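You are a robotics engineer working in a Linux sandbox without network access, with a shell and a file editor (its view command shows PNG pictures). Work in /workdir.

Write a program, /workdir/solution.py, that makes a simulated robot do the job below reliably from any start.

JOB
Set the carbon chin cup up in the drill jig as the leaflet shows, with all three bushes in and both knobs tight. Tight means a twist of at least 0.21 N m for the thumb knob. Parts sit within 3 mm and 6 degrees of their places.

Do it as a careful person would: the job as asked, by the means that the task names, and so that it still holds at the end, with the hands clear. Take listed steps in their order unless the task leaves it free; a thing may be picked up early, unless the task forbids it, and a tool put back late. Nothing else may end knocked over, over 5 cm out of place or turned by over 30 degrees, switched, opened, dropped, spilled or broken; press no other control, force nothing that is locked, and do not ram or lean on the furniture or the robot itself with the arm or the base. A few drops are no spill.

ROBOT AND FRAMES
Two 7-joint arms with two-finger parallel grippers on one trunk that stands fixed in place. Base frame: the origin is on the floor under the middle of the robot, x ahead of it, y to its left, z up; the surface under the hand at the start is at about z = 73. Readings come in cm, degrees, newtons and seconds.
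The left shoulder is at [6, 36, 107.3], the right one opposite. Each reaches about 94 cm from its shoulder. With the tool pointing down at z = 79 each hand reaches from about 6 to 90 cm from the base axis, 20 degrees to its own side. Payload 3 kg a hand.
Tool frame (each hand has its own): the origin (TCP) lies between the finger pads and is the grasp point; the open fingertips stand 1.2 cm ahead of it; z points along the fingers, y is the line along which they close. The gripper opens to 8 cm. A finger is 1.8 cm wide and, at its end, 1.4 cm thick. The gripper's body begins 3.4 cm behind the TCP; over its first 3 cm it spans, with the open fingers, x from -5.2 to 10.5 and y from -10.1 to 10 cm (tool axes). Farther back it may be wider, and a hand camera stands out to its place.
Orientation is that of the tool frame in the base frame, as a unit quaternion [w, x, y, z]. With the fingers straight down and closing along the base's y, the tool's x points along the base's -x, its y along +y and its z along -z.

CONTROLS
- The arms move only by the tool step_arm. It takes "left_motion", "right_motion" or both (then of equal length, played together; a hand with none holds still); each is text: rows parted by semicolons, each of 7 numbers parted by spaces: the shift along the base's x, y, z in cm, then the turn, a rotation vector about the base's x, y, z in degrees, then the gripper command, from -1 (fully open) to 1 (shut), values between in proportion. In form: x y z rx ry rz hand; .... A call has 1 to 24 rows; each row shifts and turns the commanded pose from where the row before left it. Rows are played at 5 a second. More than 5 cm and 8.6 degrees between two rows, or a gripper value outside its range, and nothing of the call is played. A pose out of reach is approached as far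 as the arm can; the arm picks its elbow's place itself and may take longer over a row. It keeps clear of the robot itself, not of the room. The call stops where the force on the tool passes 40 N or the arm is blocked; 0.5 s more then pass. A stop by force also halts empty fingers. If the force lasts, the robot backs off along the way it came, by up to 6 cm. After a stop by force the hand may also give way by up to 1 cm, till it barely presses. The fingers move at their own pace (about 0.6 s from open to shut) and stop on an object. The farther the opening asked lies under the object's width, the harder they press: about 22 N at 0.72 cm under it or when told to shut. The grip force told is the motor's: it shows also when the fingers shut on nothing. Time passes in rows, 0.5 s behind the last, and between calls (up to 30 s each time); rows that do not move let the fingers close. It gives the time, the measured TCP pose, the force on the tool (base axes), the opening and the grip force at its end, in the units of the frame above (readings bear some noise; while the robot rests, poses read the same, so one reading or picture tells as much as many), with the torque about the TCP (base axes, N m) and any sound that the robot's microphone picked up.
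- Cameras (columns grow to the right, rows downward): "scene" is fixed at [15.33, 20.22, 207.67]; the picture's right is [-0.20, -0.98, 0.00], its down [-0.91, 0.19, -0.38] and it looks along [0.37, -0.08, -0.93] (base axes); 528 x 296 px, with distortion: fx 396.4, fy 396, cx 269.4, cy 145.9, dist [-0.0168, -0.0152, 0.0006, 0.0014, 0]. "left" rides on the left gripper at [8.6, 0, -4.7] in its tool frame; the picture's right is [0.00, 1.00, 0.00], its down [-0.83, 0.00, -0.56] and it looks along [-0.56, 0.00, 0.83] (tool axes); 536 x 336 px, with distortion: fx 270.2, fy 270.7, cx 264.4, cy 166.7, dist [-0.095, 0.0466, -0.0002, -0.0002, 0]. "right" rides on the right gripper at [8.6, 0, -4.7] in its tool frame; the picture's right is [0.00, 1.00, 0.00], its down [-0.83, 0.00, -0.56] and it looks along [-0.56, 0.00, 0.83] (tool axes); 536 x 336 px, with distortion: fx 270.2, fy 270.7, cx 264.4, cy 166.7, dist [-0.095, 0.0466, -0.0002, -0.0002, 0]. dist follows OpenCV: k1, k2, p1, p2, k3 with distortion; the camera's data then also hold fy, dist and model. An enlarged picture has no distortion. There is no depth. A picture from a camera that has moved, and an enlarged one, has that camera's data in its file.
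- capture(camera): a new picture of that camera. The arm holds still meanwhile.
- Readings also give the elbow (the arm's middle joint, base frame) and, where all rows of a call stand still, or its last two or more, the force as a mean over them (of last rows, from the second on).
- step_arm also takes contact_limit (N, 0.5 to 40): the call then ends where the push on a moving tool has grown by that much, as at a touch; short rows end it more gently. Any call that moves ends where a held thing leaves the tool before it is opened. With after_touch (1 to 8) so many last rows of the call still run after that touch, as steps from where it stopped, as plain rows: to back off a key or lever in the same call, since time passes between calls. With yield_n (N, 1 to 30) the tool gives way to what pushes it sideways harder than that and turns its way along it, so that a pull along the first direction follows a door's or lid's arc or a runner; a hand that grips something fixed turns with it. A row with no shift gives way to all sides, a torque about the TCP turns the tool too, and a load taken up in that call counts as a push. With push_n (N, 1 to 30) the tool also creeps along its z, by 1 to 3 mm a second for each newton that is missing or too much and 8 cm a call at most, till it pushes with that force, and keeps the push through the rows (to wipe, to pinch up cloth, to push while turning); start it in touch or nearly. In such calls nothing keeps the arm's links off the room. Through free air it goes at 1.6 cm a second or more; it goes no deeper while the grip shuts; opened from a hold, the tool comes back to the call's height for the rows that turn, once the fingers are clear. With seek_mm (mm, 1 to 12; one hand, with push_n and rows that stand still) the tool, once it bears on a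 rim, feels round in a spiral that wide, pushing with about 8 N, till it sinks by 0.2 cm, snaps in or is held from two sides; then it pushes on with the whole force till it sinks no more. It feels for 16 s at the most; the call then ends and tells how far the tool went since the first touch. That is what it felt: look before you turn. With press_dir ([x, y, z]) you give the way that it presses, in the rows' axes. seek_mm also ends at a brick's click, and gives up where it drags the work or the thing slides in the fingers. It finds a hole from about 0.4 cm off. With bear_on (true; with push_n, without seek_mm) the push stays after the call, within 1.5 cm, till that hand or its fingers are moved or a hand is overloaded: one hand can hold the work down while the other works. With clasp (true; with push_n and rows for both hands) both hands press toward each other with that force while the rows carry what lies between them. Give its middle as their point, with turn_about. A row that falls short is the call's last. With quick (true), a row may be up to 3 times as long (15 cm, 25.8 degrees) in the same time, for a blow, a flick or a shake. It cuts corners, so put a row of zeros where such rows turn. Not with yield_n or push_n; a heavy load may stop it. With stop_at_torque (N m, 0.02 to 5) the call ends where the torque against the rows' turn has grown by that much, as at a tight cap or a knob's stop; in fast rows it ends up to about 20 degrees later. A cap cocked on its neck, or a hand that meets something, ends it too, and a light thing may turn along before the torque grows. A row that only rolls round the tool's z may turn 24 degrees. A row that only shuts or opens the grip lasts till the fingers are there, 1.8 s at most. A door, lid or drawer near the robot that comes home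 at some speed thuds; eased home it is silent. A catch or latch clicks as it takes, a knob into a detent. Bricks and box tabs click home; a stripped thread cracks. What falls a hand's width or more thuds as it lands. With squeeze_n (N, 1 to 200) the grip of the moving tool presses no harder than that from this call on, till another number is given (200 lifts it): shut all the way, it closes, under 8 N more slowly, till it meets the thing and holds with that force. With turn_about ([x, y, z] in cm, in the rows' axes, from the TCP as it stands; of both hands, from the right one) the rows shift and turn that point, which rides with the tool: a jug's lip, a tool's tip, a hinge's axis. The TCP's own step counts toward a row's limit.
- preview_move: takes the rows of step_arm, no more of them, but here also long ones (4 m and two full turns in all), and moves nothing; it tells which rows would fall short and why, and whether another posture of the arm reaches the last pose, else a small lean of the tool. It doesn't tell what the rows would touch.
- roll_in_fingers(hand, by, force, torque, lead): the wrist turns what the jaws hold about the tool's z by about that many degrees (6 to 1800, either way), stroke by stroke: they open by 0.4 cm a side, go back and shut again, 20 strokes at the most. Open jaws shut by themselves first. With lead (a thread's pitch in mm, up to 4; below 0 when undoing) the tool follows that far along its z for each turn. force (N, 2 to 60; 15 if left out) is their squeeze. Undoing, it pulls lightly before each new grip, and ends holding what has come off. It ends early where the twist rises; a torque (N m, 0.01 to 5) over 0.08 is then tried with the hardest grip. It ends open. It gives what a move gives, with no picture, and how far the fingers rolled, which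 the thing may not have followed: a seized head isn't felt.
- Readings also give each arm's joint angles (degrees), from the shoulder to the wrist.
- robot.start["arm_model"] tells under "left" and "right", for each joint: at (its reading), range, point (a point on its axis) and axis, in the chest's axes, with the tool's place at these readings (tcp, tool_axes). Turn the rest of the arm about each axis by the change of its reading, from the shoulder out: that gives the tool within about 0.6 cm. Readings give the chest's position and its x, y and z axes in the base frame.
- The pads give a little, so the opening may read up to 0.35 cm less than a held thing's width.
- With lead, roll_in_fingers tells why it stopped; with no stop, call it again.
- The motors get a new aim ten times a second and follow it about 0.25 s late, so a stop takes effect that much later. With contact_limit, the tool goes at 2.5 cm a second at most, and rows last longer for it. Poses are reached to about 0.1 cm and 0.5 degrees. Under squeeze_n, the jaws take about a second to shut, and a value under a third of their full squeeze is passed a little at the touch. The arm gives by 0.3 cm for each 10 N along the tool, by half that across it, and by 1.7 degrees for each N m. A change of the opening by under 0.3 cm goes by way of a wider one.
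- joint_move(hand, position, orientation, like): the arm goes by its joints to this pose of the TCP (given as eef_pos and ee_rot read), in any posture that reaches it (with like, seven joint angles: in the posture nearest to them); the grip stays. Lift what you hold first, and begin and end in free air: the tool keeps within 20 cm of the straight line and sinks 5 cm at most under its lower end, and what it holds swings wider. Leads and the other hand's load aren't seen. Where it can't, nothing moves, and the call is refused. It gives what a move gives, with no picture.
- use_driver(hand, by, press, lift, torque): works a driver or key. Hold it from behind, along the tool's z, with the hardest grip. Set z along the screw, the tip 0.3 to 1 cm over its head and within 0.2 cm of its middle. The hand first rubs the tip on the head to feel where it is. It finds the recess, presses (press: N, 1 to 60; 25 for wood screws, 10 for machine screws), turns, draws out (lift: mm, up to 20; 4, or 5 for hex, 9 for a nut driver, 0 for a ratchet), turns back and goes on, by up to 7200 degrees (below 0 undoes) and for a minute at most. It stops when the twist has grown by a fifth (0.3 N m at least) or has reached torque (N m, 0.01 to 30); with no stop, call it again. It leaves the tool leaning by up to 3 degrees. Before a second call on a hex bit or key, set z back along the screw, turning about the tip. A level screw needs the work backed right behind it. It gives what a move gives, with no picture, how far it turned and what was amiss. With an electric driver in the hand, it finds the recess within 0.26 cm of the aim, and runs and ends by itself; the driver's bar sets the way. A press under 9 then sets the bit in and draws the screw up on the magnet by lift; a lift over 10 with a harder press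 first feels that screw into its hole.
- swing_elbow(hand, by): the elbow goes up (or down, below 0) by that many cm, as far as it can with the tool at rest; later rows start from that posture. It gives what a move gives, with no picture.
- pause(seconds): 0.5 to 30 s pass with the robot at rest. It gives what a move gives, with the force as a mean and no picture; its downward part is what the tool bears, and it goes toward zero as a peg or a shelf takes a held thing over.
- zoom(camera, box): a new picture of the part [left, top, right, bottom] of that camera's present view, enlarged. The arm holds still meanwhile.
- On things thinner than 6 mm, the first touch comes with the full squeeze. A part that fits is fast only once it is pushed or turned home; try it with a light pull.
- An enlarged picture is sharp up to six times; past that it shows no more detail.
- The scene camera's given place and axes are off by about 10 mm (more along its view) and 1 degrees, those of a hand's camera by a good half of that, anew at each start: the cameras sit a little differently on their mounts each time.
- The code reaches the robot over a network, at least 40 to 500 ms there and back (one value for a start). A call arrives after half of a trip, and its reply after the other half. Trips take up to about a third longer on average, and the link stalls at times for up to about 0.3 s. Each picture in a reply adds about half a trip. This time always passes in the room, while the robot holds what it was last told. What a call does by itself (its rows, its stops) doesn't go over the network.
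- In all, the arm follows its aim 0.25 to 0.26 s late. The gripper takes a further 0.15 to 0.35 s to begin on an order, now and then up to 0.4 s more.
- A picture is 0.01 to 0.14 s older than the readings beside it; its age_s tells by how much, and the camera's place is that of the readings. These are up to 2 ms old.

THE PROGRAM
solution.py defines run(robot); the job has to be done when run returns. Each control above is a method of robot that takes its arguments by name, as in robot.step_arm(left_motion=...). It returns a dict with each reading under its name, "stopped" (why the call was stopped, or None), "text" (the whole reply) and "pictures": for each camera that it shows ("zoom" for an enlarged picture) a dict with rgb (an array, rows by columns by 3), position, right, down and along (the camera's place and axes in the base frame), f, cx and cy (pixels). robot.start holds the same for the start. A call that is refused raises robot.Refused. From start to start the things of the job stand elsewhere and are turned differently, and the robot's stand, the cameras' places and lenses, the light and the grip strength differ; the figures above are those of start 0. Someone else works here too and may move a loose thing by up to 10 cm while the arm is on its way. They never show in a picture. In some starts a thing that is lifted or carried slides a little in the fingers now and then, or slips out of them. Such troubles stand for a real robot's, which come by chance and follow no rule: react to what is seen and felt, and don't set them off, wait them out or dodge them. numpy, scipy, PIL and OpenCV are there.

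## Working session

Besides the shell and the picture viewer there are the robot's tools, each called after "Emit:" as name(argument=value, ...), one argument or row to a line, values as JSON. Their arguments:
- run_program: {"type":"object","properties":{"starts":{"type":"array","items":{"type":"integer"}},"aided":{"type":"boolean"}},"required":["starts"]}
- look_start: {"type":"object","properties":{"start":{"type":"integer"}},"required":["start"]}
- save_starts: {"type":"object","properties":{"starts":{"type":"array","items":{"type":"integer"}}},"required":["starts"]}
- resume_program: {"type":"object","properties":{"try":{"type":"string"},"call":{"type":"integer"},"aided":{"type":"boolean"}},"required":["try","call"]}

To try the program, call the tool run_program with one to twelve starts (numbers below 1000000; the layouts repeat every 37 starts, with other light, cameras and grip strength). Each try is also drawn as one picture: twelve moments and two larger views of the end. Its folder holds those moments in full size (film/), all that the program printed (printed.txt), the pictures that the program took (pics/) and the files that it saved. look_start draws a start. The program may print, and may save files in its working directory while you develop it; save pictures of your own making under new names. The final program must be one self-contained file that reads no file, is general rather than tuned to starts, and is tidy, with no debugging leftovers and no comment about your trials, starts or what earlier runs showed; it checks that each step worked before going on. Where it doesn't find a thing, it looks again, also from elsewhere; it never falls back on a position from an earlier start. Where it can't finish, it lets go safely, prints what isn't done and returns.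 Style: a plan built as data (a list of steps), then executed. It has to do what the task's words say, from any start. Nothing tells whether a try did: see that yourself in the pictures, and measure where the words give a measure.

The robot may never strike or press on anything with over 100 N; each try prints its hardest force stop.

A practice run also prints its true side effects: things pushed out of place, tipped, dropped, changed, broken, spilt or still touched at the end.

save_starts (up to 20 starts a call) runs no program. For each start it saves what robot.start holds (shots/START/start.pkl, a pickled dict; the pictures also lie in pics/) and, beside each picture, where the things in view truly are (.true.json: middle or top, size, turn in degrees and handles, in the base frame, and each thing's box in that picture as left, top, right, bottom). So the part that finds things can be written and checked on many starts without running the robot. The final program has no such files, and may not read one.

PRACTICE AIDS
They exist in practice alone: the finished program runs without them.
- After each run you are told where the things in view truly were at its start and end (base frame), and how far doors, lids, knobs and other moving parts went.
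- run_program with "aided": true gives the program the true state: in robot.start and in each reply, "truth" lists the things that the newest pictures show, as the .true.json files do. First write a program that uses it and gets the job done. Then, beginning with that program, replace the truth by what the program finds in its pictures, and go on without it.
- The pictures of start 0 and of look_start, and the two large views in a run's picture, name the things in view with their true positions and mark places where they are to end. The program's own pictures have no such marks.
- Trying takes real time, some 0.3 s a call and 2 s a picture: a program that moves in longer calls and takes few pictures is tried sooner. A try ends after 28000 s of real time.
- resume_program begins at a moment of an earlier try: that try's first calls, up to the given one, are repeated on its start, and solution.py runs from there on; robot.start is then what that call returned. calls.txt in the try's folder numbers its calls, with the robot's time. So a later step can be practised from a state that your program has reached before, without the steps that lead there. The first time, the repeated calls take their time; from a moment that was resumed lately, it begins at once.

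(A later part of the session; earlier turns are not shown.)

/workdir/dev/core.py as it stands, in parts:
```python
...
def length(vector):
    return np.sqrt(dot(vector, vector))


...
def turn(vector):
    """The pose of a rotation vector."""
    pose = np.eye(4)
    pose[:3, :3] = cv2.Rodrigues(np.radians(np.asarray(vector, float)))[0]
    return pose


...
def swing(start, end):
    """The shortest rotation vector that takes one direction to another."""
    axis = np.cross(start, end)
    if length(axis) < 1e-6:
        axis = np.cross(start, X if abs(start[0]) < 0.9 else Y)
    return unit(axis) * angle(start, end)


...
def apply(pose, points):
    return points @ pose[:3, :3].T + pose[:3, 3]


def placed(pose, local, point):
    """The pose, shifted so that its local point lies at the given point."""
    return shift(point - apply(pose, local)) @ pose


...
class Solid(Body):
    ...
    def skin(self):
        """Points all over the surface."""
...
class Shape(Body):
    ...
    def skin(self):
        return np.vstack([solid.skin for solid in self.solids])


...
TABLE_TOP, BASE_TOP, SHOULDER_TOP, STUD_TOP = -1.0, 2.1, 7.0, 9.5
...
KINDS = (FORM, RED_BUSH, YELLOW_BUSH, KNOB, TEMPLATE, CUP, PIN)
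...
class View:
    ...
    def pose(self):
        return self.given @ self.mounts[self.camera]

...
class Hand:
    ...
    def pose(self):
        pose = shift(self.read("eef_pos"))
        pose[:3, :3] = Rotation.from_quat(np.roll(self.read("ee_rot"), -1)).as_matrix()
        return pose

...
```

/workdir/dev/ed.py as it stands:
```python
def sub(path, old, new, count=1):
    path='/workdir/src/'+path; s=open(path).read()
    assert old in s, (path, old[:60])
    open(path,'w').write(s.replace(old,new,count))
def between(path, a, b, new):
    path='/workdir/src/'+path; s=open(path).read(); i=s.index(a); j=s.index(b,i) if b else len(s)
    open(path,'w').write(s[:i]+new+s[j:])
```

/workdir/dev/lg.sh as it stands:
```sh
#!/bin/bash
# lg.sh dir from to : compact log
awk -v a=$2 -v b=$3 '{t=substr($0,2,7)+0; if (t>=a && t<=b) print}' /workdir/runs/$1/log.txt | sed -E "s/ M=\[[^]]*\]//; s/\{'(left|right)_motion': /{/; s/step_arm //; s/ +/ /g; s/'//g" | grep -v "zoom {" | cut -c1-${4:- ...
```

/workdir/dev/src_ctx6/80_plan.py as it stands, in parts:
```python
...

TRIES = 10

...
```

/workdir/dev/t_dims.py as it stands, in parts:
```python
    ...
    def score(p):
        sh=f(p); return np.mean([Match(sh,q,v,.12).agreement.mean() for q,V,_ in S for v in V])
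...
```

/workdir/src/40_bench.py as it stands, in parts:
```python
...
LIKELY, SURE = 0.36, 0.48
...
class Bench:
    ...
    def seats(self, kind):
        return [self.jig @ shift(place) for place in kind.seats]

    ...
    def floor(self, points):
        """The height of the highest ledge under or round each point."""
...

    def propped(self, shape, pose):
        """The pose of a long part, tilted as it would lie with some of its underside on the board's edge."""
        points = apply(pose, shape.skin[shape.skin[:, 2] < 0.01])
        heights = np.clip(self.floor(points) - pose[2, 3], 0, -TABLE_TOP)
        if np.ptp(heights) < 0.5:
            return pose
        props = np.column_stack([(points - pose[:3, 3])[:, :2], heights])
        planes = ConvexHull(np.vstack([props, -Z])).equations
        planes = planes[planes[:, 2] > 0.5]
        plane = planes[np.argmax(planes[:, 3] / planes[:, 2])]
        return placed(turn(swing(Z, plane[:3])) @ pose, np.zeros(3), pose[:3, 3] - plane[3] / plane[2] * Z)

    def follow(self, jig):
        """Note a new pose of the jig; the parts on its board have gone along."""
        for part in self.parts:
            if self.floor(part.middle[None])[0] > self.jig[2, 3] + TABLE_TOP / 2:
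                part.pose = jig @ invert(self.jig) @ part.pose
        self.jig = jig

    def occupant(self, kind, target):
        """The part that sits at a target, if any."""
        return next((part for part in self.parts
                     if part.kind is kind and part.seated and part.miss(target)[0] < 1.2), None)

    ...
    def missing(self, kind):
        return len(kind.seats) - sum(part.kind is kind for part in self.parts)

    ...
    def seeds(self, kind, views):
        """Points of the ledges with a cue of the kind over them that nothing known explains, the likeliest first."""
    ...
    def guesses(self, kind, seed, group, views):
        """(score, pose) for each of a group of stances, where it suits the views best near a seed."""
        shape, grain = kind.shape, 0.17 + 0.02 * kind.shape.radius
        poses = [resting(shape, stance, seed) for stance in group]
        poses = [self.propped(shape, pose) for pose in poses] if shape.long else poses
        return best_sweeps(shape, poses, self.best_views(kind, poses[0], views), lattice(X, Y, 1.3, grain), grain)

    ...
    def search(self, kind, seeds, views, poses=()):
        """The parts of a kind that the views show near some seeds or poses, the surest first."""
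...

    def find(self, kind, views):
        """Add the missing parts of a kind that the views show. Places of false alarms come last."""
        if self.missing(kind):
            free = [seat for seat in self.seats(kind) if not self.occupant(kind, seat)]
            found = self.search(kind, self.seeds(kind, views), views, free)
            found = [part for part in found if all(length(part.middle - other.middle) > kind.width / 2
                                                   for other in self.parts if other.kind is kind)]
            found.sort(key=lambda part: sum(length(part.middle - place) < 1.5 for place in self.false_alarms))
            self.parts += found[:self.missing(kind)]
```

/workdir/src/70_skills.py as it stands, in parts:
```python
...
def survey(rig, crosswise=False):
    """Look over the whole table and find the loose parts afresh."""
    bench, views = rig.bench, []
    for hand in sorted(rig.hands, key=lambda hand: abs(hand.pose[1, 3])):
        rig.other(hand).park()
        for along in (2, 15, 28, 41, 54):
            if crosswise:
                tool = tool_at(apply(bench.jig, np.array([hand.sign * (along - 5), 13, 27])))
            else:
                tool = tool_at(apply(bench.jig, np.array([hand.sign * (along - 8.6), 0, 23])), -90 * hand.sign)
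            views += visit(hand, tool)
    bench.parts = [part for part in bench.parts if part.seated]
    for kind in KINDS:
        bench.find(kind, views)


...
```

Emit:
run_program(
  starts=[46,10,12,14,16,18,19],
  aided=true,
)

```text
start 46: the program ran to its end; ended at 1464 s after 613 calls; force stops 0; side effects: none; picture: runs/022_start46/film.png
truly, at the start (base frame, cm): dowel pin middle [61.3, 33.9, 75.8], turned -166.0 degrees; dowel pin middle [72.3, 17.7, 75.8], turned -92.0 degrees; green form middle [50.3, 31.5, 76.1], turned 175.0 degrees; carbon chin cup middle [44.4, 22.5, 75.4], turned 2.0 degrees; drill template middle [42.5, -16.9, 73.6], turned 90.0 degrees; red drill bush middle [72.3, -13.3, 75.2], turned 5.0 degrees; yellow drill bush middle [52.5, -39.5, 75.2], turned 32.0 degrees; red drill bush middle [60.8, -37.9, 75.2], turned -52.0 degrees; thumb knob middle [43.7, -36.8, 74.2], turned 139.0 degrees; thumb knob middle [75.0, -23.2, 75.1], turned 26.0 degrees; drill jig base middle [59.3, -3.0, 78.7], turned -90.0 degrees; drill jig kit board middle [60.8, -3.0, 74.2], turned -90.0 degrees
truly, at the end (base frame, cm): dowel pin middle [59.3, -9.4, 76.5], turned -91.0 degrees; dowel pin middle [59.3, 3.4, 76.5], turned -107.0 degrees; green form middle [59.3, -3.0, 78.2], turned 90.0 degrees; carbon chin cup middle [59.3, -3.0, 79.2], turned -90.0 degrees; drill template middle [59.3, -3.0, 81.6], turned 90.0 degrees; red drill bush middle [59.3, -0.3, 82.2], turned 34.0 degrees; yellow drill bush middle [59.2, -3.0, 82.2], turned 74.0 degrees; red drill bush middle [59.3, -5.7, 82.2], turned 36.0 degrees; thumb knob middle [59.2, -12.8, 83.3], turned -173.0 degrees; thumb knob middle [59.2, 6.8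, 83.3], turned -63.0 degrees
chin cup on the form: the chin cup left the fingers
left knob on its stud: the thumb knob left the fingers
the knob took a twist of 0.33 N m
the knob took a twist of 0.34 N m
t=1464 calls=613 cpu=214

start 10: the program ran to its end; ended at 2257 s after 821 calls; force stops 0; side effects: none; picture: runs/022_start10/film.png
truly, at the start (base frame, cm): dowel pin middle [72.8, 13.8, 75.8], turned -85.0 degrees; dowel pin middle [47.2, 33.4, 75.8], turned 7.0 degrees; green form middle [60.8, 36.9, 76.1], turned -171.0 degrees; carbon chin cup middle [55.7, 49.0, 75.5], turned -53.0 degrees; drill template middle [69.4, -20.9, 74.6], turned -96.0 degrees; red drill bush middle [43.1, -7.2, 74.2], turned 162.0 degrees; yellow drill bush middle [43.5, 5.6, 74.2], turned 131.0 degrees; red drill bush middle [68.7, 4.8, 75.2], turned 135.0 degrees; thumb knob middle [62.6, -23.8, 75.1], turned 165.0 degrees; thumb knob middle [76.7, -8.0, 75.1], turned -86.0 degrees; drill jig base middle [59.3, 12.0, 78.7], turned -90.0 degrees; drill jig kit board middle [60.8, 12.0, 74.2], turned -90.0 degrees; drill jig leaflet middle [93.5, 16.1, 86.3], turned -88.0 degrees
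truly, at the end (base frame, cm): dowel pin middle [59.2, 18.4, 76.5], turned -100.0 degrees; dowel pin middle [59.2, 5.6, 76.5], turned 83.0 degrees; green form middle [59.2, 12.0, 78.2], turned 90.0 degrees; carbon chin cup middle [59.3, 11.9, 79.2], turned -90.0 degrees; drill template middle [59.2, 12.0, 81.6], turned -90.0 degrees; red drill bush middle [59.2, 9.2, 82.2], turned -94.0 degrees; yellow drill bush middle [59.2, 12.0, 82.2], turned 144.0 degrees; red drill bush middle [59.2, 14.6, 82.2], turned -136.0 degrees; thumb knob middle [59.2, 2.2, 83.3], turned 151.0 degrees; thumb knob middle [59.2, 21.8, 83.3], turned -135.0 degrees
right dowel pin into the base: the dowel pin is not where it was seen
right dowel pin into the base: the dowel pin is not where it was seen
right dowel pin into the base: the dowel pin is not where it was seen
right dowel pin into the base: the dowel pin is not where it was seen
right dowel pin into the base: the dowel pin is not where it was seen
right dowel pin into the base: the dowel pin is not where it was seen
right dowel pin into the base: the dowel pin is not where it was seen
form over the pins: the green form left the fingers
form over the pins: the green form left the fingers
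form over the pins: the green form left the fingers
the knob took a twist of 0.36 N m
the knob took a twist of 0.34 N m
t=2257 calls=821 cpu=435

start 12: the program ran to its end; ended at 1177 s after 487 calls; force stops 0; side effects: none; picture: runs/022_start12/film.png
truly, at the start (base frame, cm): dowel pin middle [55.9, 13.4, 75.8], turned 86.0 degrees; dowel pin middle [73.2, 6.9, 75.8], turned -131.0 degrees; green form middle [79.4, 27.3, 76.1], turned 89.0 degrees; carbon chin cup middle [53.7, 31.4, 75.5], turned -28.0 degrees; drill template middle [70.7, -20.3, 74.6], turned 138.0 degrees; red drill bush middle [47.0, -28.7, 74.2], turned -95.0 degrees; yellow drill bush middle [83.9, -17.8, 74.2], turned -14.0 degrees; red drill bush middle [57.9, -29.0, 75.2], turned 119.0 degrees; thumb knob middle [53.0, -30.4, 75.1], turned 114.0 degrees; thumb knob middle [47.6, -12.0, 74.1], turned -142.0 degrees; drill jig base middle [64.3, 7.0, 78.7], turned -90.0 degrees; drill jig kit board middle [65.8, 7.0, 74.2], turned -90.0 degrees
truly, at the end (base frame, cm): dowel pin middle [64.2, 13.4, 76.5], turned 56.0 degrees; dowel pin middle [64.3, 0.6, 76.5], turned -131.0 degrees; green form middle [64.2, 7.1, 78.2], turned 90.0 degrees; carbon chin cup middle [64.1, 7.0, 79.2], turned -91.0 degrees; drill template middle [64.2, 7.0, 81.6], turned 90.0 degrees; red drill bush middle [64.2, 4.3, 82.2], turned -4.0 degrees; yellow drill bush middle [64.2, 7.0, 82.2], turned 91.0 degrees; red drill bush middle [64.2, 9.7, 82.2], turned -135.0 degrees; thumb knob middle [64.3, -2.8, 83.3], turned 106.0 degrees; thumb knob middle [64.2, 16.8, 83.3], turned 154.0 degrees
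the knob took a twist of 0.35 N m
the knob took a twist of 0.35 N m
t=1177 calls=487 cpu=175

start 14: the program ran to its end; ended at 1232 s after 479 calls; force stops 0; side effects: none; picture: runs/022_start14/film.png
truly, at the start (base frame, cm): dowel pin middle [49.2, 0.7, 74.8], turned 105.0 degrees; dowel pin middle [54.3, 3.9, 75.8], turned -166.0 degrees; green form middle [74.8, 29.9, 76.1], turned -102.0 degrees; carbon chin cup middle [48.4, 26.4, 75.2], turned 94.0 degrees; drill template middle [77.3, -29.6, 74.6], turned 0.0 degrees; red drill bush middle [52.4, -38.1, 74.2], turned -69.0 degrees; yellow drill bush middle [66.7, -22.0, 75.2], turned 132.0 degrees; red drill bush middle [47.5, -33.3, 74.2], turned 2.0 degrees; thumb knob middle [47.4, -4.7, 74.1], turned -166.0 degrees; thumb knob middle [84.3, -19.5, 74.1], turned -58.0 degrees; drill jig base middle [64.3, 2.0, 78.7], turned -90.0 degrees; drill jig kit board middle [65.8, 2.0, 74.2], turned -90.0 degrees; drill jig leaflet middle [96.3, 14.2, 86.3], turned -92.0 degrees
truly, at the end (base frame, cm): dowel pin middle [64.2, -4.4, 76.5], turned 104.0 degrees; dowel pin middle [64.2, 8.4, 76.5], turned -163.0 degrees; green form middle [64.1, 2.0, 78.2], turned -90.0 degrees; carbon chin cup middle [64.1, 2.0, 79.2], turned 90.0 degrees; drill template middle [64.2, 2.0, 81.6], turned 90.0 degrees; red drill bush middle [64.2, -0.7, 82.2], turned -68.0 degrees; yellow drill bush middle [64.1, 2.0, 82.2], turned 147.0 degrees; red drill bush middle [64.1, 4.7, 82.2], turned 91.0 degrees; thumb knob middle [64.2, 11.8, 83.3], turned 119.0 degrees; thumb knob middle [64.2, -7.8, 83.3], turned 5.0 degrees
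the knob took a twist of 0.34 N m
the knob took a twist of 0.34 N m
t=1232 calls=479 cpu=174

start 16: the program ran to its end; ended at 1417 s after 543 calls; force stops 0; side effects: none; picture: runs/022_start16/film.png
truly, at the start (base frame, cm): dowel pin middle [54.4, 19.6, 75.8], turned -127.0 degrees; dowel pin middle [51.2, 19.6, 75.8], turned -164.0 degrees; green form middle [73.9, 43.3, 76.1], turned 72.0 degrees; carbon chin cup middle [55.3, 40.5, 75.5], turned 138.0 degrees; drill template middle [75.0, -9.3, 74.6], turned -100.0 degrees; red drill bush middle [67.3, -13.9, 75.2], turned 56.0 degrees; yellow drill bush middle [60.5, -9.6, 75.2], turned -47.0 degrees; red drill bush middle [77.7, -27.5, 75.2], turned -8.0 degrees; thumb knob middle [47.6, 4.6, 74.1], turned -67.0 degrees; thumb knob middle [76.7, 10.2, 75.1], turned -42.0 degrees; drill jig base middle [64.3, 7.0, 78.7], turned -90.0 degrees; drill jig kit board middle [65.8, 7.0, 74.2], turned -90.0 degrees
truly, at the end (base frame, cm): dowel pin middle [64.2, 13.4, 76.5], turned -157.0 degrees; dowel pin middle [64.2, 0.6, 76.5], turned 166.0 degrees; green form middle [64.2, 7.0, 78.2], turned 90.0 degrees; carbon chin cup middle [64.2, 7.0, 79.2], turned 90.0 degrees; drill template middle [64.3, 7.0, 81.6], turned -90.0 degrees; red drill bush middle [64.3, 9.7, 82.2], turned 43.0 degrees; yellow drill bush middle [64.3, 7.0, 82.2], turned 34.0 degrees; red drill bush middle [64.3, 4.3, 82.2], turned 53.0 degrees; thumb knob middle [64.3, -2.8, 83.3], turned -172.0 degrees; thumb knob middle [64.3, 16.8, 83.3], turned 45.0 degrees
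yellow bush into the template: the yellow bush left the fingers
the knob took a twist of 0.37 N m
the knob took a twist of 0.33 N m
t=1416 calls=543 cpu=192

start 18: the program ran to its end; ended at 1480 s after 524 calls; force stops 0; side effects: none; picture: runs/022_start18/film.png
truly, at the start (base frame, cm): dowel pin middle [76.0, 41.4, 75.8], turned 144.0 degrees; dowel pin middle [54.1, 10.8, 74.8], turned 101.0 degrees; green form middle [68.3, 56.5, 75.8], turned -178.0 degrees; carbon chin cup middle [68.3, 42.9, 75.5], turned 132.0 degrees; drill template middle [83.4, -13.4, 74.6], turned -113.0 degrees; red drill bush middle [68.7, -6.5, 75.2], turned -78.0 degrees; yellow drill bush middle [70.6, -2.9, 75.2], turned -26.0 degrees; red drill bush middle [83.6, 13.1, 75.2], turned 176.0 degrees; thumb knob middle [59.2, 8.5, 75.1], turned 92.0 degrees; thumb knob middle [62.5, -23.8, 74.6], turned -138.0 degrees; drill jig base middle [69.3, 17.0, 78.7], turned -90.0 degrees; drill jig kit board middle [70.8, 17.0, 74.2], turned -90.0 degrees
truly, at the end (base frame, cm): dowel pin middle [69.3, 23.4, 76.5], turned 133.0 degrees; dowel pin middle [69.3, 10.6, 76.5], turned -166.0 degrees; green form middle [69.3, 17.0, 78.2], turned 91.0 degrees; carbon chin cup middle [69.2, 17.0, 79.2], turned 90.0 degrees; drill template middle [69.3, 17.0, 81.6], turned -90.0 degrees; red drill bush middle [69.3, 14.3, 82.2], turned -112.0 degrees; yellow drill bush middle [69.3, 17.0, 82.2], turned 20.0 degrees; red drill bush middle [69.3, 19.7, 82.2], turned 101.0 degrees; thumb knob middle [69.3, 26.8, 83.3], turned 8.0 degrees; thumb knob middle [69.3, 7.2, 83.3], turned 11.0 degrees
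right red bush into the template: the red bush has moved
right red bush into the template: the red bush is not where it was seen
the knob took a twist of 0.35 N m
the knob took a twist of 0.34 N m
t=1480 calls=524 cpu=200

start 19: the program ran to its end; ended at 1246 s after 481 calls; force stops 0; side effects: none; picture: runs/022_start19/film.png
truly, at the start (base frame, cm): dowel pin middle [71.7, 18.5, 75.8], turned -179.0 degrees; dowel pin middle [47.2, 22.8, 74.8], turned -83.0 degrees; green form middle [70.0, 36.9, 76.1], turned -122.0 degrees; carbon chin cup middle [53.7, 38.8, 75.5], turned 42.0 degrees; drill template middle [76.3, -22.5, 74.6], turned -90.0 degrees; red drill bush middle [54.2, 15.5, 75.2], turned -164.0 degrees; yellow drill bush middle [83.3, -21.6, 74.2], turned 176.0 degrees; red drill bush middle [81.4, -10.7, 75.2], turned 58.0 degrees; thumb knob middle [48.8, 4.0, 74.2], turned 56.0 degrees; thumb knob middle [50.5, -11.0, 75.1], turned 81.0 degrees; drill jig base middle [64.3, 2.0, 78.7], turned -90.0 degrees; drill jig kit board middle [65.8, 2.0, 74.2], turned -90.0 degrees; drill jig leaflet middle [98.1, 8.5, 86.3], turned -91.0 degrees
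truly, at the end (base frame, cm): dowel pin middle [64.3, 8.4, 76.5], turned -165.0 degrees; dowel pin middle [64.3, -4.4, 76.5], turned -22.0 degrees; green form middle [64.4, 2.0, 78.2], turned -90.0 degrees; carbon chin cup middle [64.3, 2.0, 79.2], turned -89.0 degrees; drill template middle [64.3, 2.1, 81.6], turned -90.0 degrees; red drill bush middle [64.3, 4.8, 82.2], turned -164.0 degrees; yellow drill bush middle [64.3, 2.1, 82.2], turned -77.0 degrees; red drill bush middle [64.4, -0.6, 82.2], turned 146.0 degrees; thumb knob middle [64.3, 11.8, 83.3], turned 8.0 degrees; thumb knob middle [64.3, -7.8, 83.3], turned 46.0 degrees
the knob took a twist of 0.35 N m
the knob took a twist of 0.36 N m
t=1245 calls=481 cpu=176
```

```bash
cd /workdir; grep -E "PRINT|< loose_part|> survey|> look_around|found <dowel|< search \[(<dowel|\])|follow" runs/022_start10/log.txt | sed -E 's/ +/ /g' | cut -c1-190 | head -90
```

```text
[ 105.2 # 56] PRINT done: jig found
[ 105.2 # 56] > survey False
[ 152.7 # 87] < search [<dowel pin mid=[72.83 13.75 75.79] tilt=0 yaw=0 sc=0.66 err=[ 0.03 -0.05 -0.01] ttilt=0 tyaw=-85.0>, <dowel pin mid=[ 67.77 -32.61 73.89] tilt=81 yaw=-1 sc=0.50 err=[
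[ 152.7 # 87] found <dowel pin mid=[72.83 13.75 75.79] tilt=0 yaw=0 sc=0.66 err=[ 0.03 -0.05 -0.01] ttilt=0 tyaw=-85.0>
[ 152.7 # 87] found <dowel pin mid=[ 67.77 -32.61 73.89] tilt=81 yaw=-1 sc=0.50 err=[ -5.03 -46.41 -1.91] ttilt=0 tyaw=-85.0>
[ 152.7 # 87] < loose_part <dowel pin mid=[72.83 13.75 75.79] tilt=0 yaw=0 sc=0.66 err=[ 0.03 -0.05 -0.01] ttilt=0 tyaw=-85.0> cpu=72.6
[ 192.8 # 93] < search [<dowel pin mid=[72.83 13.79 75.8 ] tilt=0 yaw=-0 sc=0.75 err=[ 0.03 -0.01 0. ] ttilt=0 tyaw=-85.0>] cpu=1.2
[ 239.8 # 116] PRINT done: left dowel pin into the base
[ 239.8 # 116] < loose_part <dowel pin mid=[ 67.77 -32.61 73.89] tilt=81 yaw=-1 sc=0.50 err=[ 8.47 -51.01 -2.61] ttilt=0 tyaw=-101.0> cpu=0.0
[ 275.9 # 124] < search [] cpu=0.8
[ 275.9 # 124] > look_around [ 67.77 -32.61 73.89]
[ 292.9 # 133] < search [<dowel pin mid=[ 52.5 -20.56 77.16] tilt=9 yaw=-0 sc=0.63 err=[ -6.8 -38.96 0.66] ttilt=0 tyaw=-101.0>] cpu=6.8
[ 292.9 # 133] found <dowel pin mid=[ 52.5 -20.56 77.16] tilt=9 yaw=-0 sc=0.63 err=[ -6.8 -38.96 0.66] ttilt=0 tyaw=-101.0>
[ 292.9 # 133] PRINT right dowel pin into the base: the dowel pin is not where it was seen
[ 325.7 # 144] < loose_part <dowel pin mid=[ 52.5 -20.56 77.16] tilt=9 yaw=-0 sc=0.63 err=[ -6.8 -38.96 0.66] ttilt=0 tyaw=-101.0> cpu=0.0
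[ 343.6 # 152] < search [<dowel pin mid=[ 52.16 -19.18 75.29] tilt=90 yaw=88 sc=0.37 err=[ -7.14 -37.58 -1.21] ttilt=0 tyaw=-101.0>] cpu=1.1
[ 343.6 # 152] > look_around [ 52.5 -20.56 77.16]
[ 360.2 # 161] < search [<dowel pin mid=[ 55.83 -47.04 74.82] tilt=0 yaw=0 sc=0.38 err=[ -3.47 -65.44 -1.68] ttilt=0 tyaw=-101.0>] cpu=7.5
[ 360.2 # 161] found <dowel pin mid=[ 55.83 -47.04 74.82] tilt=0 yaw=0 sc=0.38 err=[ -3.47 -65.44 -1.68] ttilt=0 tyaw=-101.0>
[ 360.2 # 161] PRINT right dowel pin into the base: the dowel pin is not where it was seen
[ 393.9 # 172] < loose_part <dowel pin mid=[ 55.83 -47.04 74.82] tilt=0 yaw=0 sc=0.38 err=[ -3.47 -65.44 -1.68] ttilt=0 tyaw=-101.0> cpu=0.0
[ 410.9 # 179] < search [] cpu=0.6
[ 410.9 # 179] > look_around [ 55.83 -47.04 74.82]
[ 426.1 # 188] < search [<dowel pin mid=[ 52.24 -20.7 77.2 ] tilt=0 yaw=-0 sc=0.37 err=[ -7.06 -39.1 0.7 ] ttilt=0 tyaw=-101.0>] cpu=5.7
[ 426.1 # 188] found <dowel pin mid=[ 52.24 -20.7 77.2 ] tilt=0 yaw=-0 sc=0.37 err=[ -7.06 -39.1 0.7 ] ttilt=0 tyaw=-101.0>
[ 426.1 # 188] PRINT right dowel pin into the base: the dowel pin is not where it was seen
[ 460.5 # 200] < loose_part <dowel pin mid=[ 52.24 -20.7 77.2 ] tilt=0 yaw=-0 sc=0.37 err=[ -7.06 -39.1 0.7 ] ttilt=0 tyaw=-101.0> cpu=0.0
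[ 478.1 # 207] < search [] cpu=1.5
[ 478.1 # 207] > look_around [ 52.24 -20.7 77.2 ]
[ 495.5 # 216] < search [] cpu=5.9
[ 517.3 # 225] < search [<dowel pin mid=[ 67.92 -32.1 73.57] tilt=95 yaw=-10 sc=0.38 err=[ 8.62 -50.5 -2.93] ttilt=0 tyaw=-101.0>] cpu=5.1
[ 517.3 # 225] found <dowel pin mid=[ 67.92 -32.1 73.57] tilt=95 yaw=-10 sc=0.38 err=[ 8.62 -50.5 -2.93] ttilt=0 tyaw=-101.0>
[ 517.3 # 225] PRINT right dowel pin into the base: the dowel pin is not where it was seen
[ 551.2 # 237] < loose_part <dowel pin mid=[ 67.92 -32.1 73.57] tilt=95 yaw=-10 sc=0.38 err=[ 8.62 -50.5 -2.93] ttilt=0 tyaw=-101.0> cpu=0.0
[ 582.3 # 244] < search [] cpu=0.8
[ 582.3 # 244] > look_around [ 67.92 -32.1 73.57]
[ 597.8 # 253] < search [<dowel pin mid=[ 39.63 -42.48 74.84] tilt=0 yaw=-0 sc=0.39 err=[-19.67 -60.88 -1.66] ttilt=0 tyaw=-101.0>] cpu=5.3
[ 597.8 # 253] found <dowel pin mid=[ 39.63 -42.48 74.84] tilt=0 yaw=-0 sc=0.39 err=[-19.67 -60.88 -1.66] ttilt=0 tyaw=-101.0>
[ 597.8 # 253] PRINT right dowel pin into the base: the dowel pin is not where it was seen
[ 632.5 # 265] < loose_part <dowel pin mid=[ 39.63 -42.48 74.84] tilt=0 yaw=-0 sc=0.39 err=[-19.67 -60.88 -1.66] ttilt=0 tyaw=-101.0> cpu=0.0
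[ 654.3 # 273] < search [] cpu=0.4
[ 654.3 # 273] > look_around [ 39.63 -42.48 74.84]
[ 675.4 # 283] < search [] cpu=5.4
[ 700.1 # 292] < search [<dowel pin mid=[ 50.8 -13.37 77.15] tilt=0 yaw=0 sc=0.37 err=[ -8.5 -31.77 0.65] ttilt=0 tyaw=-101.0>] cpu=6.3
[ 700.1 # 292] found <dowel pin mid=[ 50.8 -13.37 77.15] tilt=0 yaw=0 sc=0.37 err=[ -8.5 -31.77 0.65] ttilt=0 tyaw=-101.0>
[ 700.1 # 292] PRINT right dowel pin into the base: the dowel pin is not where it was seen
[ 731.4 # 303] < loose_part <dowel pin mid=[ 50.8 -13.37 77.15] tilt=0 yaw=0 sc=0.37 err=[ -8.5 -31.77 0.65] ttilt=0 tyaw=-101.0> cpu=0.0
[ 749.6 # 310] < search [] cpu=0.8
[ 749.6 # 310] > look_around [ 50.8 -13.37 77.15]
[ 766.5 # 319] < search [] cpu=7.1
[ 791.6 # 328] < search [] cpu=7.4
[ 791.6 # 328] PRINT right dowel pin into the base: the dowel pin is not where it was seen
[ 825.0 # 339] > survey False
[ 870.9 # 370] < search [<dowel pin mid=[ 67.59 -32.49 74.65] tilt=95 yaw=-15 sc=0.45 err=[ 8.29 -50.89 -1.85] ttilt=0 tyaw=-101.0>, <dowel pin mid=[47.13 33.4 75.77] tilt=0 yaw=-0 sc=0.43 e
[ 870.9 # 370] found <dowel pin mid=[59.29 18.43 76.56] tilt=0 yaw=-60 sc=0.60 err=[-0.01 0.03 0.06] ttilt=0 tyaw=-101.0>
[ 870.9 # 370] found <dowel pin mid=[47.13 33.4 75.77] tilt=0 yaw=-0 sc=0.43 err=[-0.07 -0. -0.03] ttilt=0 tyaw=7.0>
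[ 870.9 # 370] < loose_part <dowel pin mid=[47.13 33.4 75.77] tilt=0 yaw=-0 sc=0.43 err=[-0.07 -0. -0.03] ttilt=0 tyaw=7.0> cpu=60.2
[ 918.2 # 377] < search [<dowel pin mid=[47.24 33.38 75.79] tilt=0 yaw=-0 sc=0.69 err=[ 0.04 -0.02 -0.01] ttilt=0 tyaw=7.0>] cpu=1.4
[ 967.6 # 400] PRINT done: right dowel pin into the base
[ 967.6 # 400] < loose_part <green form mid=[60.77 36.88 76.12] tilt=0 yaw=9 sc=0.87 err=[-0.03 -0.02 0.02] ttilt=0 tyaw=-171.0> cpu=0.0
[ 1006.5 # 416] PRINT form over the pins: the green form left the fingers
[ 1033.0 # 429] > look_around [60.9 36.32 90.11]
[ 1050.3 # 438] < loose_part <green form mid=[60.81 37.46 76.11] tilt=0 yaw=8 sc=0.80 err=[ 0.01 -0.04 0.01] ttilt=0 tyaw=-172.0> cpu=0.0
[ 1086.6 # 452] PRINT form over the pins: the green form left the fingers
[ 1115.3 # 466] > look_around [61.14 37.43 79.56]
[ 1132.9 # 475] < loose_part <green form mid=[60.65 37. 76.12] tilt=0 yaw=6 sc=0.84 err=[0.05 0. 0.02] ttilt=0 tyaw=-174.0> cpu=0.0
[ 1171.6 # 490] PRINT form over the pins: the green form left the fingers
[ 1197.8 # 503] > look_around [60.6 34.25 90.03]
[ 1215.1 # 512] < loose_part <green form mid=[60.83 36.87 76.12] tilt=0 yaw=6 sc=0.79 err=[ 0.03 -0.03 0.02] ttilt=0 tyaw=-174.0> cpu=0.0
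[ 1280.3 # 540] PRINT done: form over the pins
[ 1280.3 # 540] < loose_part <chin cup mid=[55.75 48.97 75.51] tilt=0 yaw=127 sc=0.79 err=[ 0.05 -0.03 0.01] ttilt=0 tyaw=-53.0> cpu=0.0
[ 1343.8 # 569] PRINT done: chin cup on the form
[ 1343.8 # 569] < loose_part <drill template mid=[ 69.41 -20.93 74.53] tilt=2 yaw=84 sc=0.71 err=[ 0.01 -0.03 -0.07] ttilt=0 tyaw=-96.0> cpu=0.0
[ 1408.7 # 599] PRINT done: template on the posts
[ 1408.7 # 599] < loose_part <red bush mid=[68.72 4.76 75.16] tilt=0 yaw=0 sc=0.63 err=[ 0.02 -0.04 -0.04] ttilt=0 tyaw=135.0> cpu=0.0
[ 1477.7 # 630] PRINT done: left red bush into the template
[ 1477.7 # 630] < loose_part <yellow bush mid=[43.43 5.58 74.16] tilt=0 yaw=-0 sc=0.62 err=[-0.07 -0.02 -0.04] ttilt=0 tyaw=131.0> cpu=0.0
[ 1543.0 # 660] PRINT done: yellow bush into the template
[ 1543.0 # 660] < loose_part <red bush mid=[43.08 -7.21 74.2 ] tilt=0 yaw=0 sc=0.69 err=[-0.02 -0.01 -0. ] ttilt=0 tyaw=162.0> cpu=0.0
[ 1610.7 # 690] PRINT done: right red bush into the template
[ 1610.7 # 690] < loose_part <thumb knob mid=[76.73 -8.06 75.04] tilt=0 yaw=3 sc=0.70 err=[ 0.03 -0.06 -0.06] ttilt=0 tyaw=-86.0> cpu=0.0
[ 1676.8 # 721] PRINT done: left knob on its stud
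[ 1903.1 # 739] PRINT done: left knob run down
[ 1928.1 # 752] PRINT the knob took a twist of 0.36 N m
[ 1928.1 # 752] PRINT done: left knob tight
[ 1928.1 # 752] < loose_part <thumb knob mid=[ 62.6 -23.81 75.07] tilt=0 yaw=-1 sc=0.67 err=[-0. -0.01 -0.03] ttilt=0 tyaw=165.0> cpu=0.0
[ 1984.5 # 781] PRINT done: right knob on its stud
[ 2208.3 # 798] PRINT done: right knob run down
[ 2234.7 # 811] PRINT the knob took a twist of 0.34 N m
[ 2234.7 # 811] PRINT done: right knob tight
```

```bash
cd /workdir; dev/lg.sh 022_start10 985 1281 215 | grep -v "pic \|found\|< search\|> travel\|sits\|loose_part\|inspect" | grep -v "w=[78]\.[0-9]* g=0" | cut -c1-215| head -70
```

```text
[ 994.2 # 411] . {1} T([60.88 36.99 81.76] yaw=9 lean=[-1. 5.]) w=6.60 g=0 F=[ 0.1 -0.5 -0.5] q=[ 30 31 -31 122 27 39 -11] 
[ 997.8 # 412] . {13, contact_limit: 5} T([60.95 36.98 76.83] yaw=9 lean=[-1. 5.]) w=6.60 g=0 F=[ 0.6 -1.1 -0.8] q=[ 27 37 -26 120 31 35 -13] 
[ 999.9 # 413] . {6, contact_limit: 4} T([60.93 36.96 75.76] yaw=9 lean=[-1. 5.]) w=6.60 g=0 F=[0.2 1.1 0.5] q=[ 26 38 -25 120 32 34 -14] 
[ 1002.1 # 414] . {1} T([60.92 36.98 75.76] yaw=9 lean=[-1. 5.]) w=5.35 g=40 F=[ 0.7 -0.1 0.5] q=[ 26 38 -25 120 32 34 -14] 
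[ 1003.9 # 415] . {4} T([60.87 36.9 78.99] yaw=9 lean=[-1. 5.]) w=5.35 g=40 F=[-0.2 -0.6 -2.1] q=[ 28 34 -28 122 29 36 -12] 
[ 1003.9 # 415] > put_down <move left cost=0.95 pick=T([60.87 36.89 75.75] yaw=9 lean=[-1. 5.]) place=T([59.3 11.93 77.86] yaw=-90 lean=[ 5. -0.])> 2.20
[ 1006.5 # 416] . {24} T([60.9 36.32 90.11] yaw=7 lean=[-1. 5.]) w=0.03 g=31 F=[ 0.5 -1.7 0.4] q=[ 35 20 -36 123 17 47 -6] STOP row 8 (left hand): the held thing left the tool
[ 1006.5 # 416] ! travel: the green form left the fingers
[ 1006.5 # 416] ! put_down: the green form left the fingers
[ 1006.5 # 416] ! seat: the green form left the fingers
[ 1006.5 # 416] PRINT form over the pins: the green form left the fingers
[ 1006.5 # 416] > recover
[ 1006.5 # 416] > let_go left
[ 1008.0 # 417] . {1} T([60.88 36.43 90.09] yaw=7 lean=[-1. 5.]) w=0.98 g=0 F=[ 0.7 -0.7 0.5] q=[ 35 20 -36 123 17 47 -6] 
[ 1010.4 # 418] . {8} T([60.71 36.48 96.73] yaw=7 lean=[-1. 5.]) w=0.98 g=0 F=[0.2 0.3 0.2] q=[ 37 12 -39 122 10 54 -1] 
[ 1012.6 # 419] > check_jig
[ 1033.0 # 429] > look_around [60.9 36.32 90.11]
[ 1050.3 # 438] > seat green form P([59.3 11.98 76.11] yaw=89.9 tilt=0)
[ 1066.7 # 445] > pick_up <green form mid=[60.82 37.45 76.12] tilt=0 yaw=8 sc=0.88 err=[ 0.02 -0.05 0.02] ttilt=0 tyaw=-172.0> <move left cost=0.99 pick=T([60.87 37.46 75.72] yaw=8 lean=[-1. 5.]) place=T([59.3 11.93
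[ 1076.7 # 448] . {1} T([60.64 37.52 81.75] yaw=8 lean=[-1. 5.]) w=6.56 g=0 F=[-0.4 -0.2 -0.5] q=[ 36 33 -37 122 32 40 -16] 
[ 1080.2 # 449] . {13, contact_limit: 5} T([60.93 37.5 76.68] yaw=8 lean=[-1. 5.]) w=6.56 g=0 F=[-0.5 0.6 0.2] q=[ 32 39 -32 120 37 36 -18] 
[ 1082.1 # 450] . {5, contact_limit: 4} T([60.98 37.44 75.71] yaw=8 lean=[-1. 5.]) w=6.56 g=0 F=[ 0.2 -0.1 0.2] q=[ 31 40 -31 119 37 36 -19] 
[ 1084.1 # 451] . {1} T([60.98 37.46 75.73] yaw=8 lean=[-1. 5.]) w=5.39 g=40 F=[-1.9 0.3 0.7] q=[ 31 40 -30 119 38 36 -19] 
[ 1086.6 # 452] . {4} T([61.14 37.43 79.56] yaw=8 lean=[-1. 4.]) w=0.00 g=31 F=[ 0.1 -0.5 14.6] q=[ 33 35 -34 121 34 38 -17] 
[ 1086.6 # 452] ! pick_up: the green form left the fingers
[ 1086.6 # 452] ! seat: the green form left the fingers
[ 1086.6 # 452] PRINT form over the pins: the green form left the fingers
[ 1086.6 # 452] > recover
[ 1086.6 # 452] > let_go left
[ 1088.9 # 453] . {1} T([61.14 37.43 79.57] yaw=8 lean=[-1. 4.]) w=1.01 g=0 F=[ 0. -0.5 -0.2] q=[ 33 35 -34 121 34 38 -17] 
[ 1091.4 # 454] . {8} T([61.01 37.5 85.33] yaw=8 lean=[-1. 5.]) w=1.01 g=0 F=[-0.8 0. -0.3] q=[ 37 28 -39 123 27 43 -12] 
[ 1093.1 # 455] > check_jig
[ 1115.3 # 466] > look_around [61.14 37.43 79.56]
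[ 1132.9 # 475] > seat green form P([59.3 11.98 76.11] yaw=89.9 tilt=0)
[ 1149.2 # 482] > pick_up <green form mid=[60.67 37.04 76.13] tilt=0 yaw=6 sc=0.89 err=[0.07 0.04 0.03] ttilt=0 tyaw=-174.0> <move left cost=1.02 pick=T([60.72 37.04 75.73] yaw=6 lean=[-1. 5.]) place=T([59.3 11.93 7
[ 1159.5 # 485] . {1} T([60.68 37.26 81.69] yaw=6 lean=[-1. 5.]) w=6.61 g=0 F=[ 0.9 0.5 -0.2] q=[ 41 35 -42 122 37 42 -20] 
[ 1163.0 # 486] . {13, contact_limit: 5} T([60.56 36.99 76.69] yaw=6 lean=[-1. 5.]) w=6.61 g=0 F=[-0.5 -0.7 0.2] q=[ 38 41 -37 120 43 39 -23] 
[ 1164.9 # 487] . {5, contact_limit: 4} T([60.64 36.98 75.85] yaw=6 lean=[-1. 5.]) w=6.61 g=0 F=[-1.3 0.7 -0.8] q=[ 38 42 -36 119 44 38 -24] 
[ 1166.9 # 488] . {1} T([60.63 36.97 75.82] yaw=6 lean=[-1. 5.]) w=5.34 g=40 F=[-0.8 -0.6 4.8] q=[ 38 42 -36 119 44 38 -24] 
[ 1168.6 # 489] . {4} T([60.65 36.95 78.92] yaw=6 lean=[-1. 5.]) w=5.34 g=40 F=[-0.2 -1.1 -2.5] q=[ 40 38 -39 121 40 40 -22] 
[ 1168.6 # 489] > put_down <move left cost=1.02 pick=T([60.72 37.04 75.73] yaw=6 lean=[-1. 5.]) place=T([59.3 11.93 77.86] yaw=-90 lean=[ 5. -0.])> 2.20
[ 1171.6 # 490] . {24} T([60.6 34.25 90.03] yaw=-5 lean=[-0. 4.]) w=0.01 g=31 F=[ 0.8 -1.1 0.7] q=[ 51 24 -50 123 26 48 -21] STOP row 9 (left hand): the held thing left the tool
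[ 1171.6 # 490] ! travel: the green form left the fingers
[ 1171.6 # 490] ! put_down: the green form left the fingers
[ 1171.6 # 490] ! seat: the green form left the fingers
[ 1171.6 # 490] PRINT form over the pins: the green form left the fingers
[ 1171.6 # 490] > recover
[ 1171.6 # 490] > let_go left
[ 1173.4 # 491] . {1} T([60.6 34.4 90.01] yaw=-5 lean=[-0. 4.]) w=1.01 g=0 F=[ 0.9 -0.1 0.4] q=[ 51 24 -50 123 26 48 -21] 
[ 1175.9 # 492] . {8} T([60.54 34.53 96.44] yaw=-5 lean=[-0. 4.]) w=1.01 g=0 F=[0.1 0. 0.1] q=[ 55 16 -55 122 17 54 -15] 
[ 1177.8 # 493] > check_jig
[ 1197.8 # 503] > look_around [60.6 34.25 90.03]
[ 1215.1 # 512] > seat green form P([59.3 11.98 76.11] yaw=89.9 tilt=0)
[ 1232.0 # 519] > pick_up <green form mid=[60.82 36.88 76.17] tilt=0 yaw=6 sc=0.89 err=[ 0.02 -0.02 0.07] ttilt=0 tyaw=-174.0> <move left cost=0.92 pick=T([60.87 36.88 75.76] yaw=6 lean=[-1. 5.]) place=T([59.3 11.93
[ 1242.3 # 522] . {1} T([60.76 36.84 81.69] yaw=6 lean=[-1. 5.]) w=6.54 g=0 F=[-0.6 -0.4 0.3] q=[ 49 40 -50 121 45 46 -24] 
[ 1245.8 # 523] . {13, contact_limit: 5} T([60.8 36.94 76.81] yaw=6 lean=[-1. 5.]) w=6.54 g=0 F=[-0.2 -0.1 0. ] q=[ 45 46 -45 119 50 43 -28] 
[ 1247.8 # 524] . {6, contact_limit: 4} T([60.93 36.92 75.84] yaw=6 lean=[-1. 5.]) w=6.54 g=0 F=[0.5 0.1 0.2] q=[ 44 47 -43 118 51 42 -28] 
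[ 1249.8 # 525] . {1} T([60.92 36.93 75.85] yaw=6 lean=[-1. 5.]) w=5.38 g=40 F=[ 0.2 -0.7 -0.3] q=[ 44 47 -43 118 51 42 -28] 
[ 1251.5 # 526] . {4} T([60.95 36.93 78.93] yaw=6 lean=[-1. 5.]) w=5.38 g=40 F=[ 0.2 0.1 -2.4] q=[ 46 43 -46 119 48 44 -26] 
[ 1251.5 # 526] > put_down <move left cost=0.92 pick=T([60.87 36.88 75.76] yaw=6 lean=[-1. 5.]) place=T([59.3 11.93 77.86] yaw=-90 lean=[ 5. -0.])> 2.20
[ 1257.4 # 527] . {24} T([59.27 11.96 83.23] yaw=-90 lean=[5. 0.]) w=5.37 g=39 F=[ 0.6 0.2 -2.8] q=[ 61 34 -36 117 24 39 -80] 
[ 1257.4 # 527] > station_watcher left green form P([59.27 12.07 81.4 ] yaw=-89.9 tilt=0)
[ 1263.7 # 529] < station_watcher [left, right] cpu=0.5
[ 1263.7 # 529] > measure_load left [left, right]
[ 1263.7 # 531] < measure_load <green form mid=[59.29 12.11 82.89] tilt=1 yaw=-90 sc=0.85 err=[-0.01 0.01 -0.01] ttilt=1 tyaw=90.0> cpu=1.0
[ 1263.7 # 531] > lower_load <move left cost=0.92 pick=T([60.87 36.88 75.76] yaw=6 lean=[-1. 5.]) place=T([59.3 11.93 77.86] yaw=-90 lean=[ 5. -0.])> 2.20
[ 1267.8 # 532] . {5, contact_limit: 5} T([59.23 11.81 81.38] yaw=-90 lean=[6. 0.]) w=5.37 g=39 F=[-0.9 0.1 -2.4] q=[ 60 37 -34 116 25 38 -80] 
[ 1272.6 # 533] . {20, contact_limit: 5} T([59.29 11.91 78.61] yaw=-90 lean=[6. 0.]) w=5.37 g=39 F=[ 0.1 0.2 -2.4] q=[ 58 40 -32 116 27 35 -81] 
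[ 1272.6 # 533] > measure_load left [left, right]
[ 1272.6 # 535] < measure_load <green form mid=[59.3 12.05 78.28] tilt=0 yaw=-90 sc=0.85 err=[-0. -0.05 0.08] ttilt=0 tyaw=90.0> cpu=1.0
```

```bash
cd /workdir; dev/py - <<'E'
import sys; sys.path.insert(0,'dev')
from ed import *
between('40_bench.py','    def find(self','','''    def find(self, kind, views, least=LIKELY):
        """Add the missing parts of a kind that the views show with some least score. Places of false alarms come last."""
        if self.missing(kind):
            free = [seat for seat in self.seats(kind) if not self.occupant(kind, seat)]
            known = [part.middle for part in self.parts if part.kind is kind]
            found = [part for part in self.search(kind, self.seeds(kind, views), views, free)
                     if part.score > least and all(length(part.middle - place) > kind.width / 2 for place in known)]
            found.sort(key=lambda part: sum(length(part.middle - place) < 1.5 for place in self.false_alarms))
            self.parts += found[:self.missing(kind)]


''')
sub('70_skills.py','''            for kind in KINDS:
                bench.find(kind, views)
''','''            for kind in KINDS:
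                bench.find(kind, views, SURE)
''')
between('40_bench.py','    def propped(','    def follow(','''    def propped(self, shape, pose):
        """A list with the pose of a long part as it would lie tilted on a ledge under it; empty where there is none."""
        points = apply(pose, shape.skin[shape.skin[:, 2] < 0.01])
        heights = np.clip(self.floor(points) - pose[2, 3], 0, BASE_TOP)
        if np.ptp(heights) < 0.5:
            return []
        props = np.column_stack([(points - pose[:3, 3])[:, :2], heights])
        planes = ConvexHull(np.vstack([props, -Z])).equations
        planes = sorted(planes[planes[:, 2] > 0.5], key=lambda plane: -plane[3] / plane[2])
        return [placed(turn(swing(Z, plane[:3])) @ pose, np.zeros(3), pose[:3, 3] - plane[3] / plane[2] * Z)
                for plane in planes[:1]]

''')
sub('40_bench.py','''        poses = [self.propped(shape, pose) for pose in poses] if shape.long else poses
''','''        poses += [tilted for pose in poses if shape.long for tilted in self.propped(shape, pose)]
''')
sub('80_plan.py','TRIES = 10','TRIES = 15')
E
dev/build.sh; cat dev/t_survey.py; nproc
```

```text
from st import *
import re
for run in sys.argv[1:]:
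    L=open(f'/workdir/runs/{run}/log.txt').read().split('\n')
    a=[int(l[10:14]) for l in L if '> survey' in l][0]; b=[int(l[10:14]) for l in L if ' found <' in l][0]
    C=[c for c in dumps(run) if a<c<=b]; V=[view(run,c) for c in C]; rig=state(run,C[-1]); bench=rig.bench; bench.parts=[]
    t=time.process_time()
    for k in KINDS: bench.find(k,V)
    out=[]
    for tr in rig.truth:
        k=TN.get(tr['name'])
        if k:
            p=min([p for p in bench.parts if p.kind is k],key=lambda p:length(p.middle-tr['centre']),default=None)
            e=length(p.middle-tr['centre']) if p else 99
            out.append(f"{k.name[:3]} {p.score:.2f}" if e<.6 else f"MISS {k.name} {tr['centre']}")
    print(run,len(V),'%.0fs'%(time.process_time()-t),out)
2
```

```bash
cd /workdir; (dev/py dev/t_survey.py 020_start13 022_start18 > /tmp/a.txt 2>&1 &) ; dev/py dev/t_survey.py 022_start10 022_start46; sleep 5; cat /tmp/a.txt
```

```text
022_start10 10 64s ['dow 0.66', 'MISS dowel pin [47.2, 33.4, 75.8]', 'gre 0.86', 'chi 0.78', 'dri 0.72', 'red 0.71', 'yel 0.57', 'red 0.65', 'thu 0.67', 'thu 0.71']
022_start46 10 77s ['dow 0.52', 'dow 0.66', 'gre 0.83', 'chi 0.72', 'dri 0.85', 'red 0.69', 'yel 0.67', 'red 0.73', 'thu 0.67', 'thu 0.73']
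020_start13 10 62s ['dow 0.51', 'dow 0.61', 'gre 0.83', 'chi 0.86', 'dri 0.63', 'red 0.54', 'yel 0.66', 'red 0.63', 'thu 0.76', 'thu 0.75']
022_start18 9 68s ['dow 0.64', 'dow 0.54', 'gre 0.74', 'chi 0.89', 'dri 0.73', 'red 0.72', 'yel 0.65', 'red 0.65', 'thu 0.71', 'thu 0.62']
```

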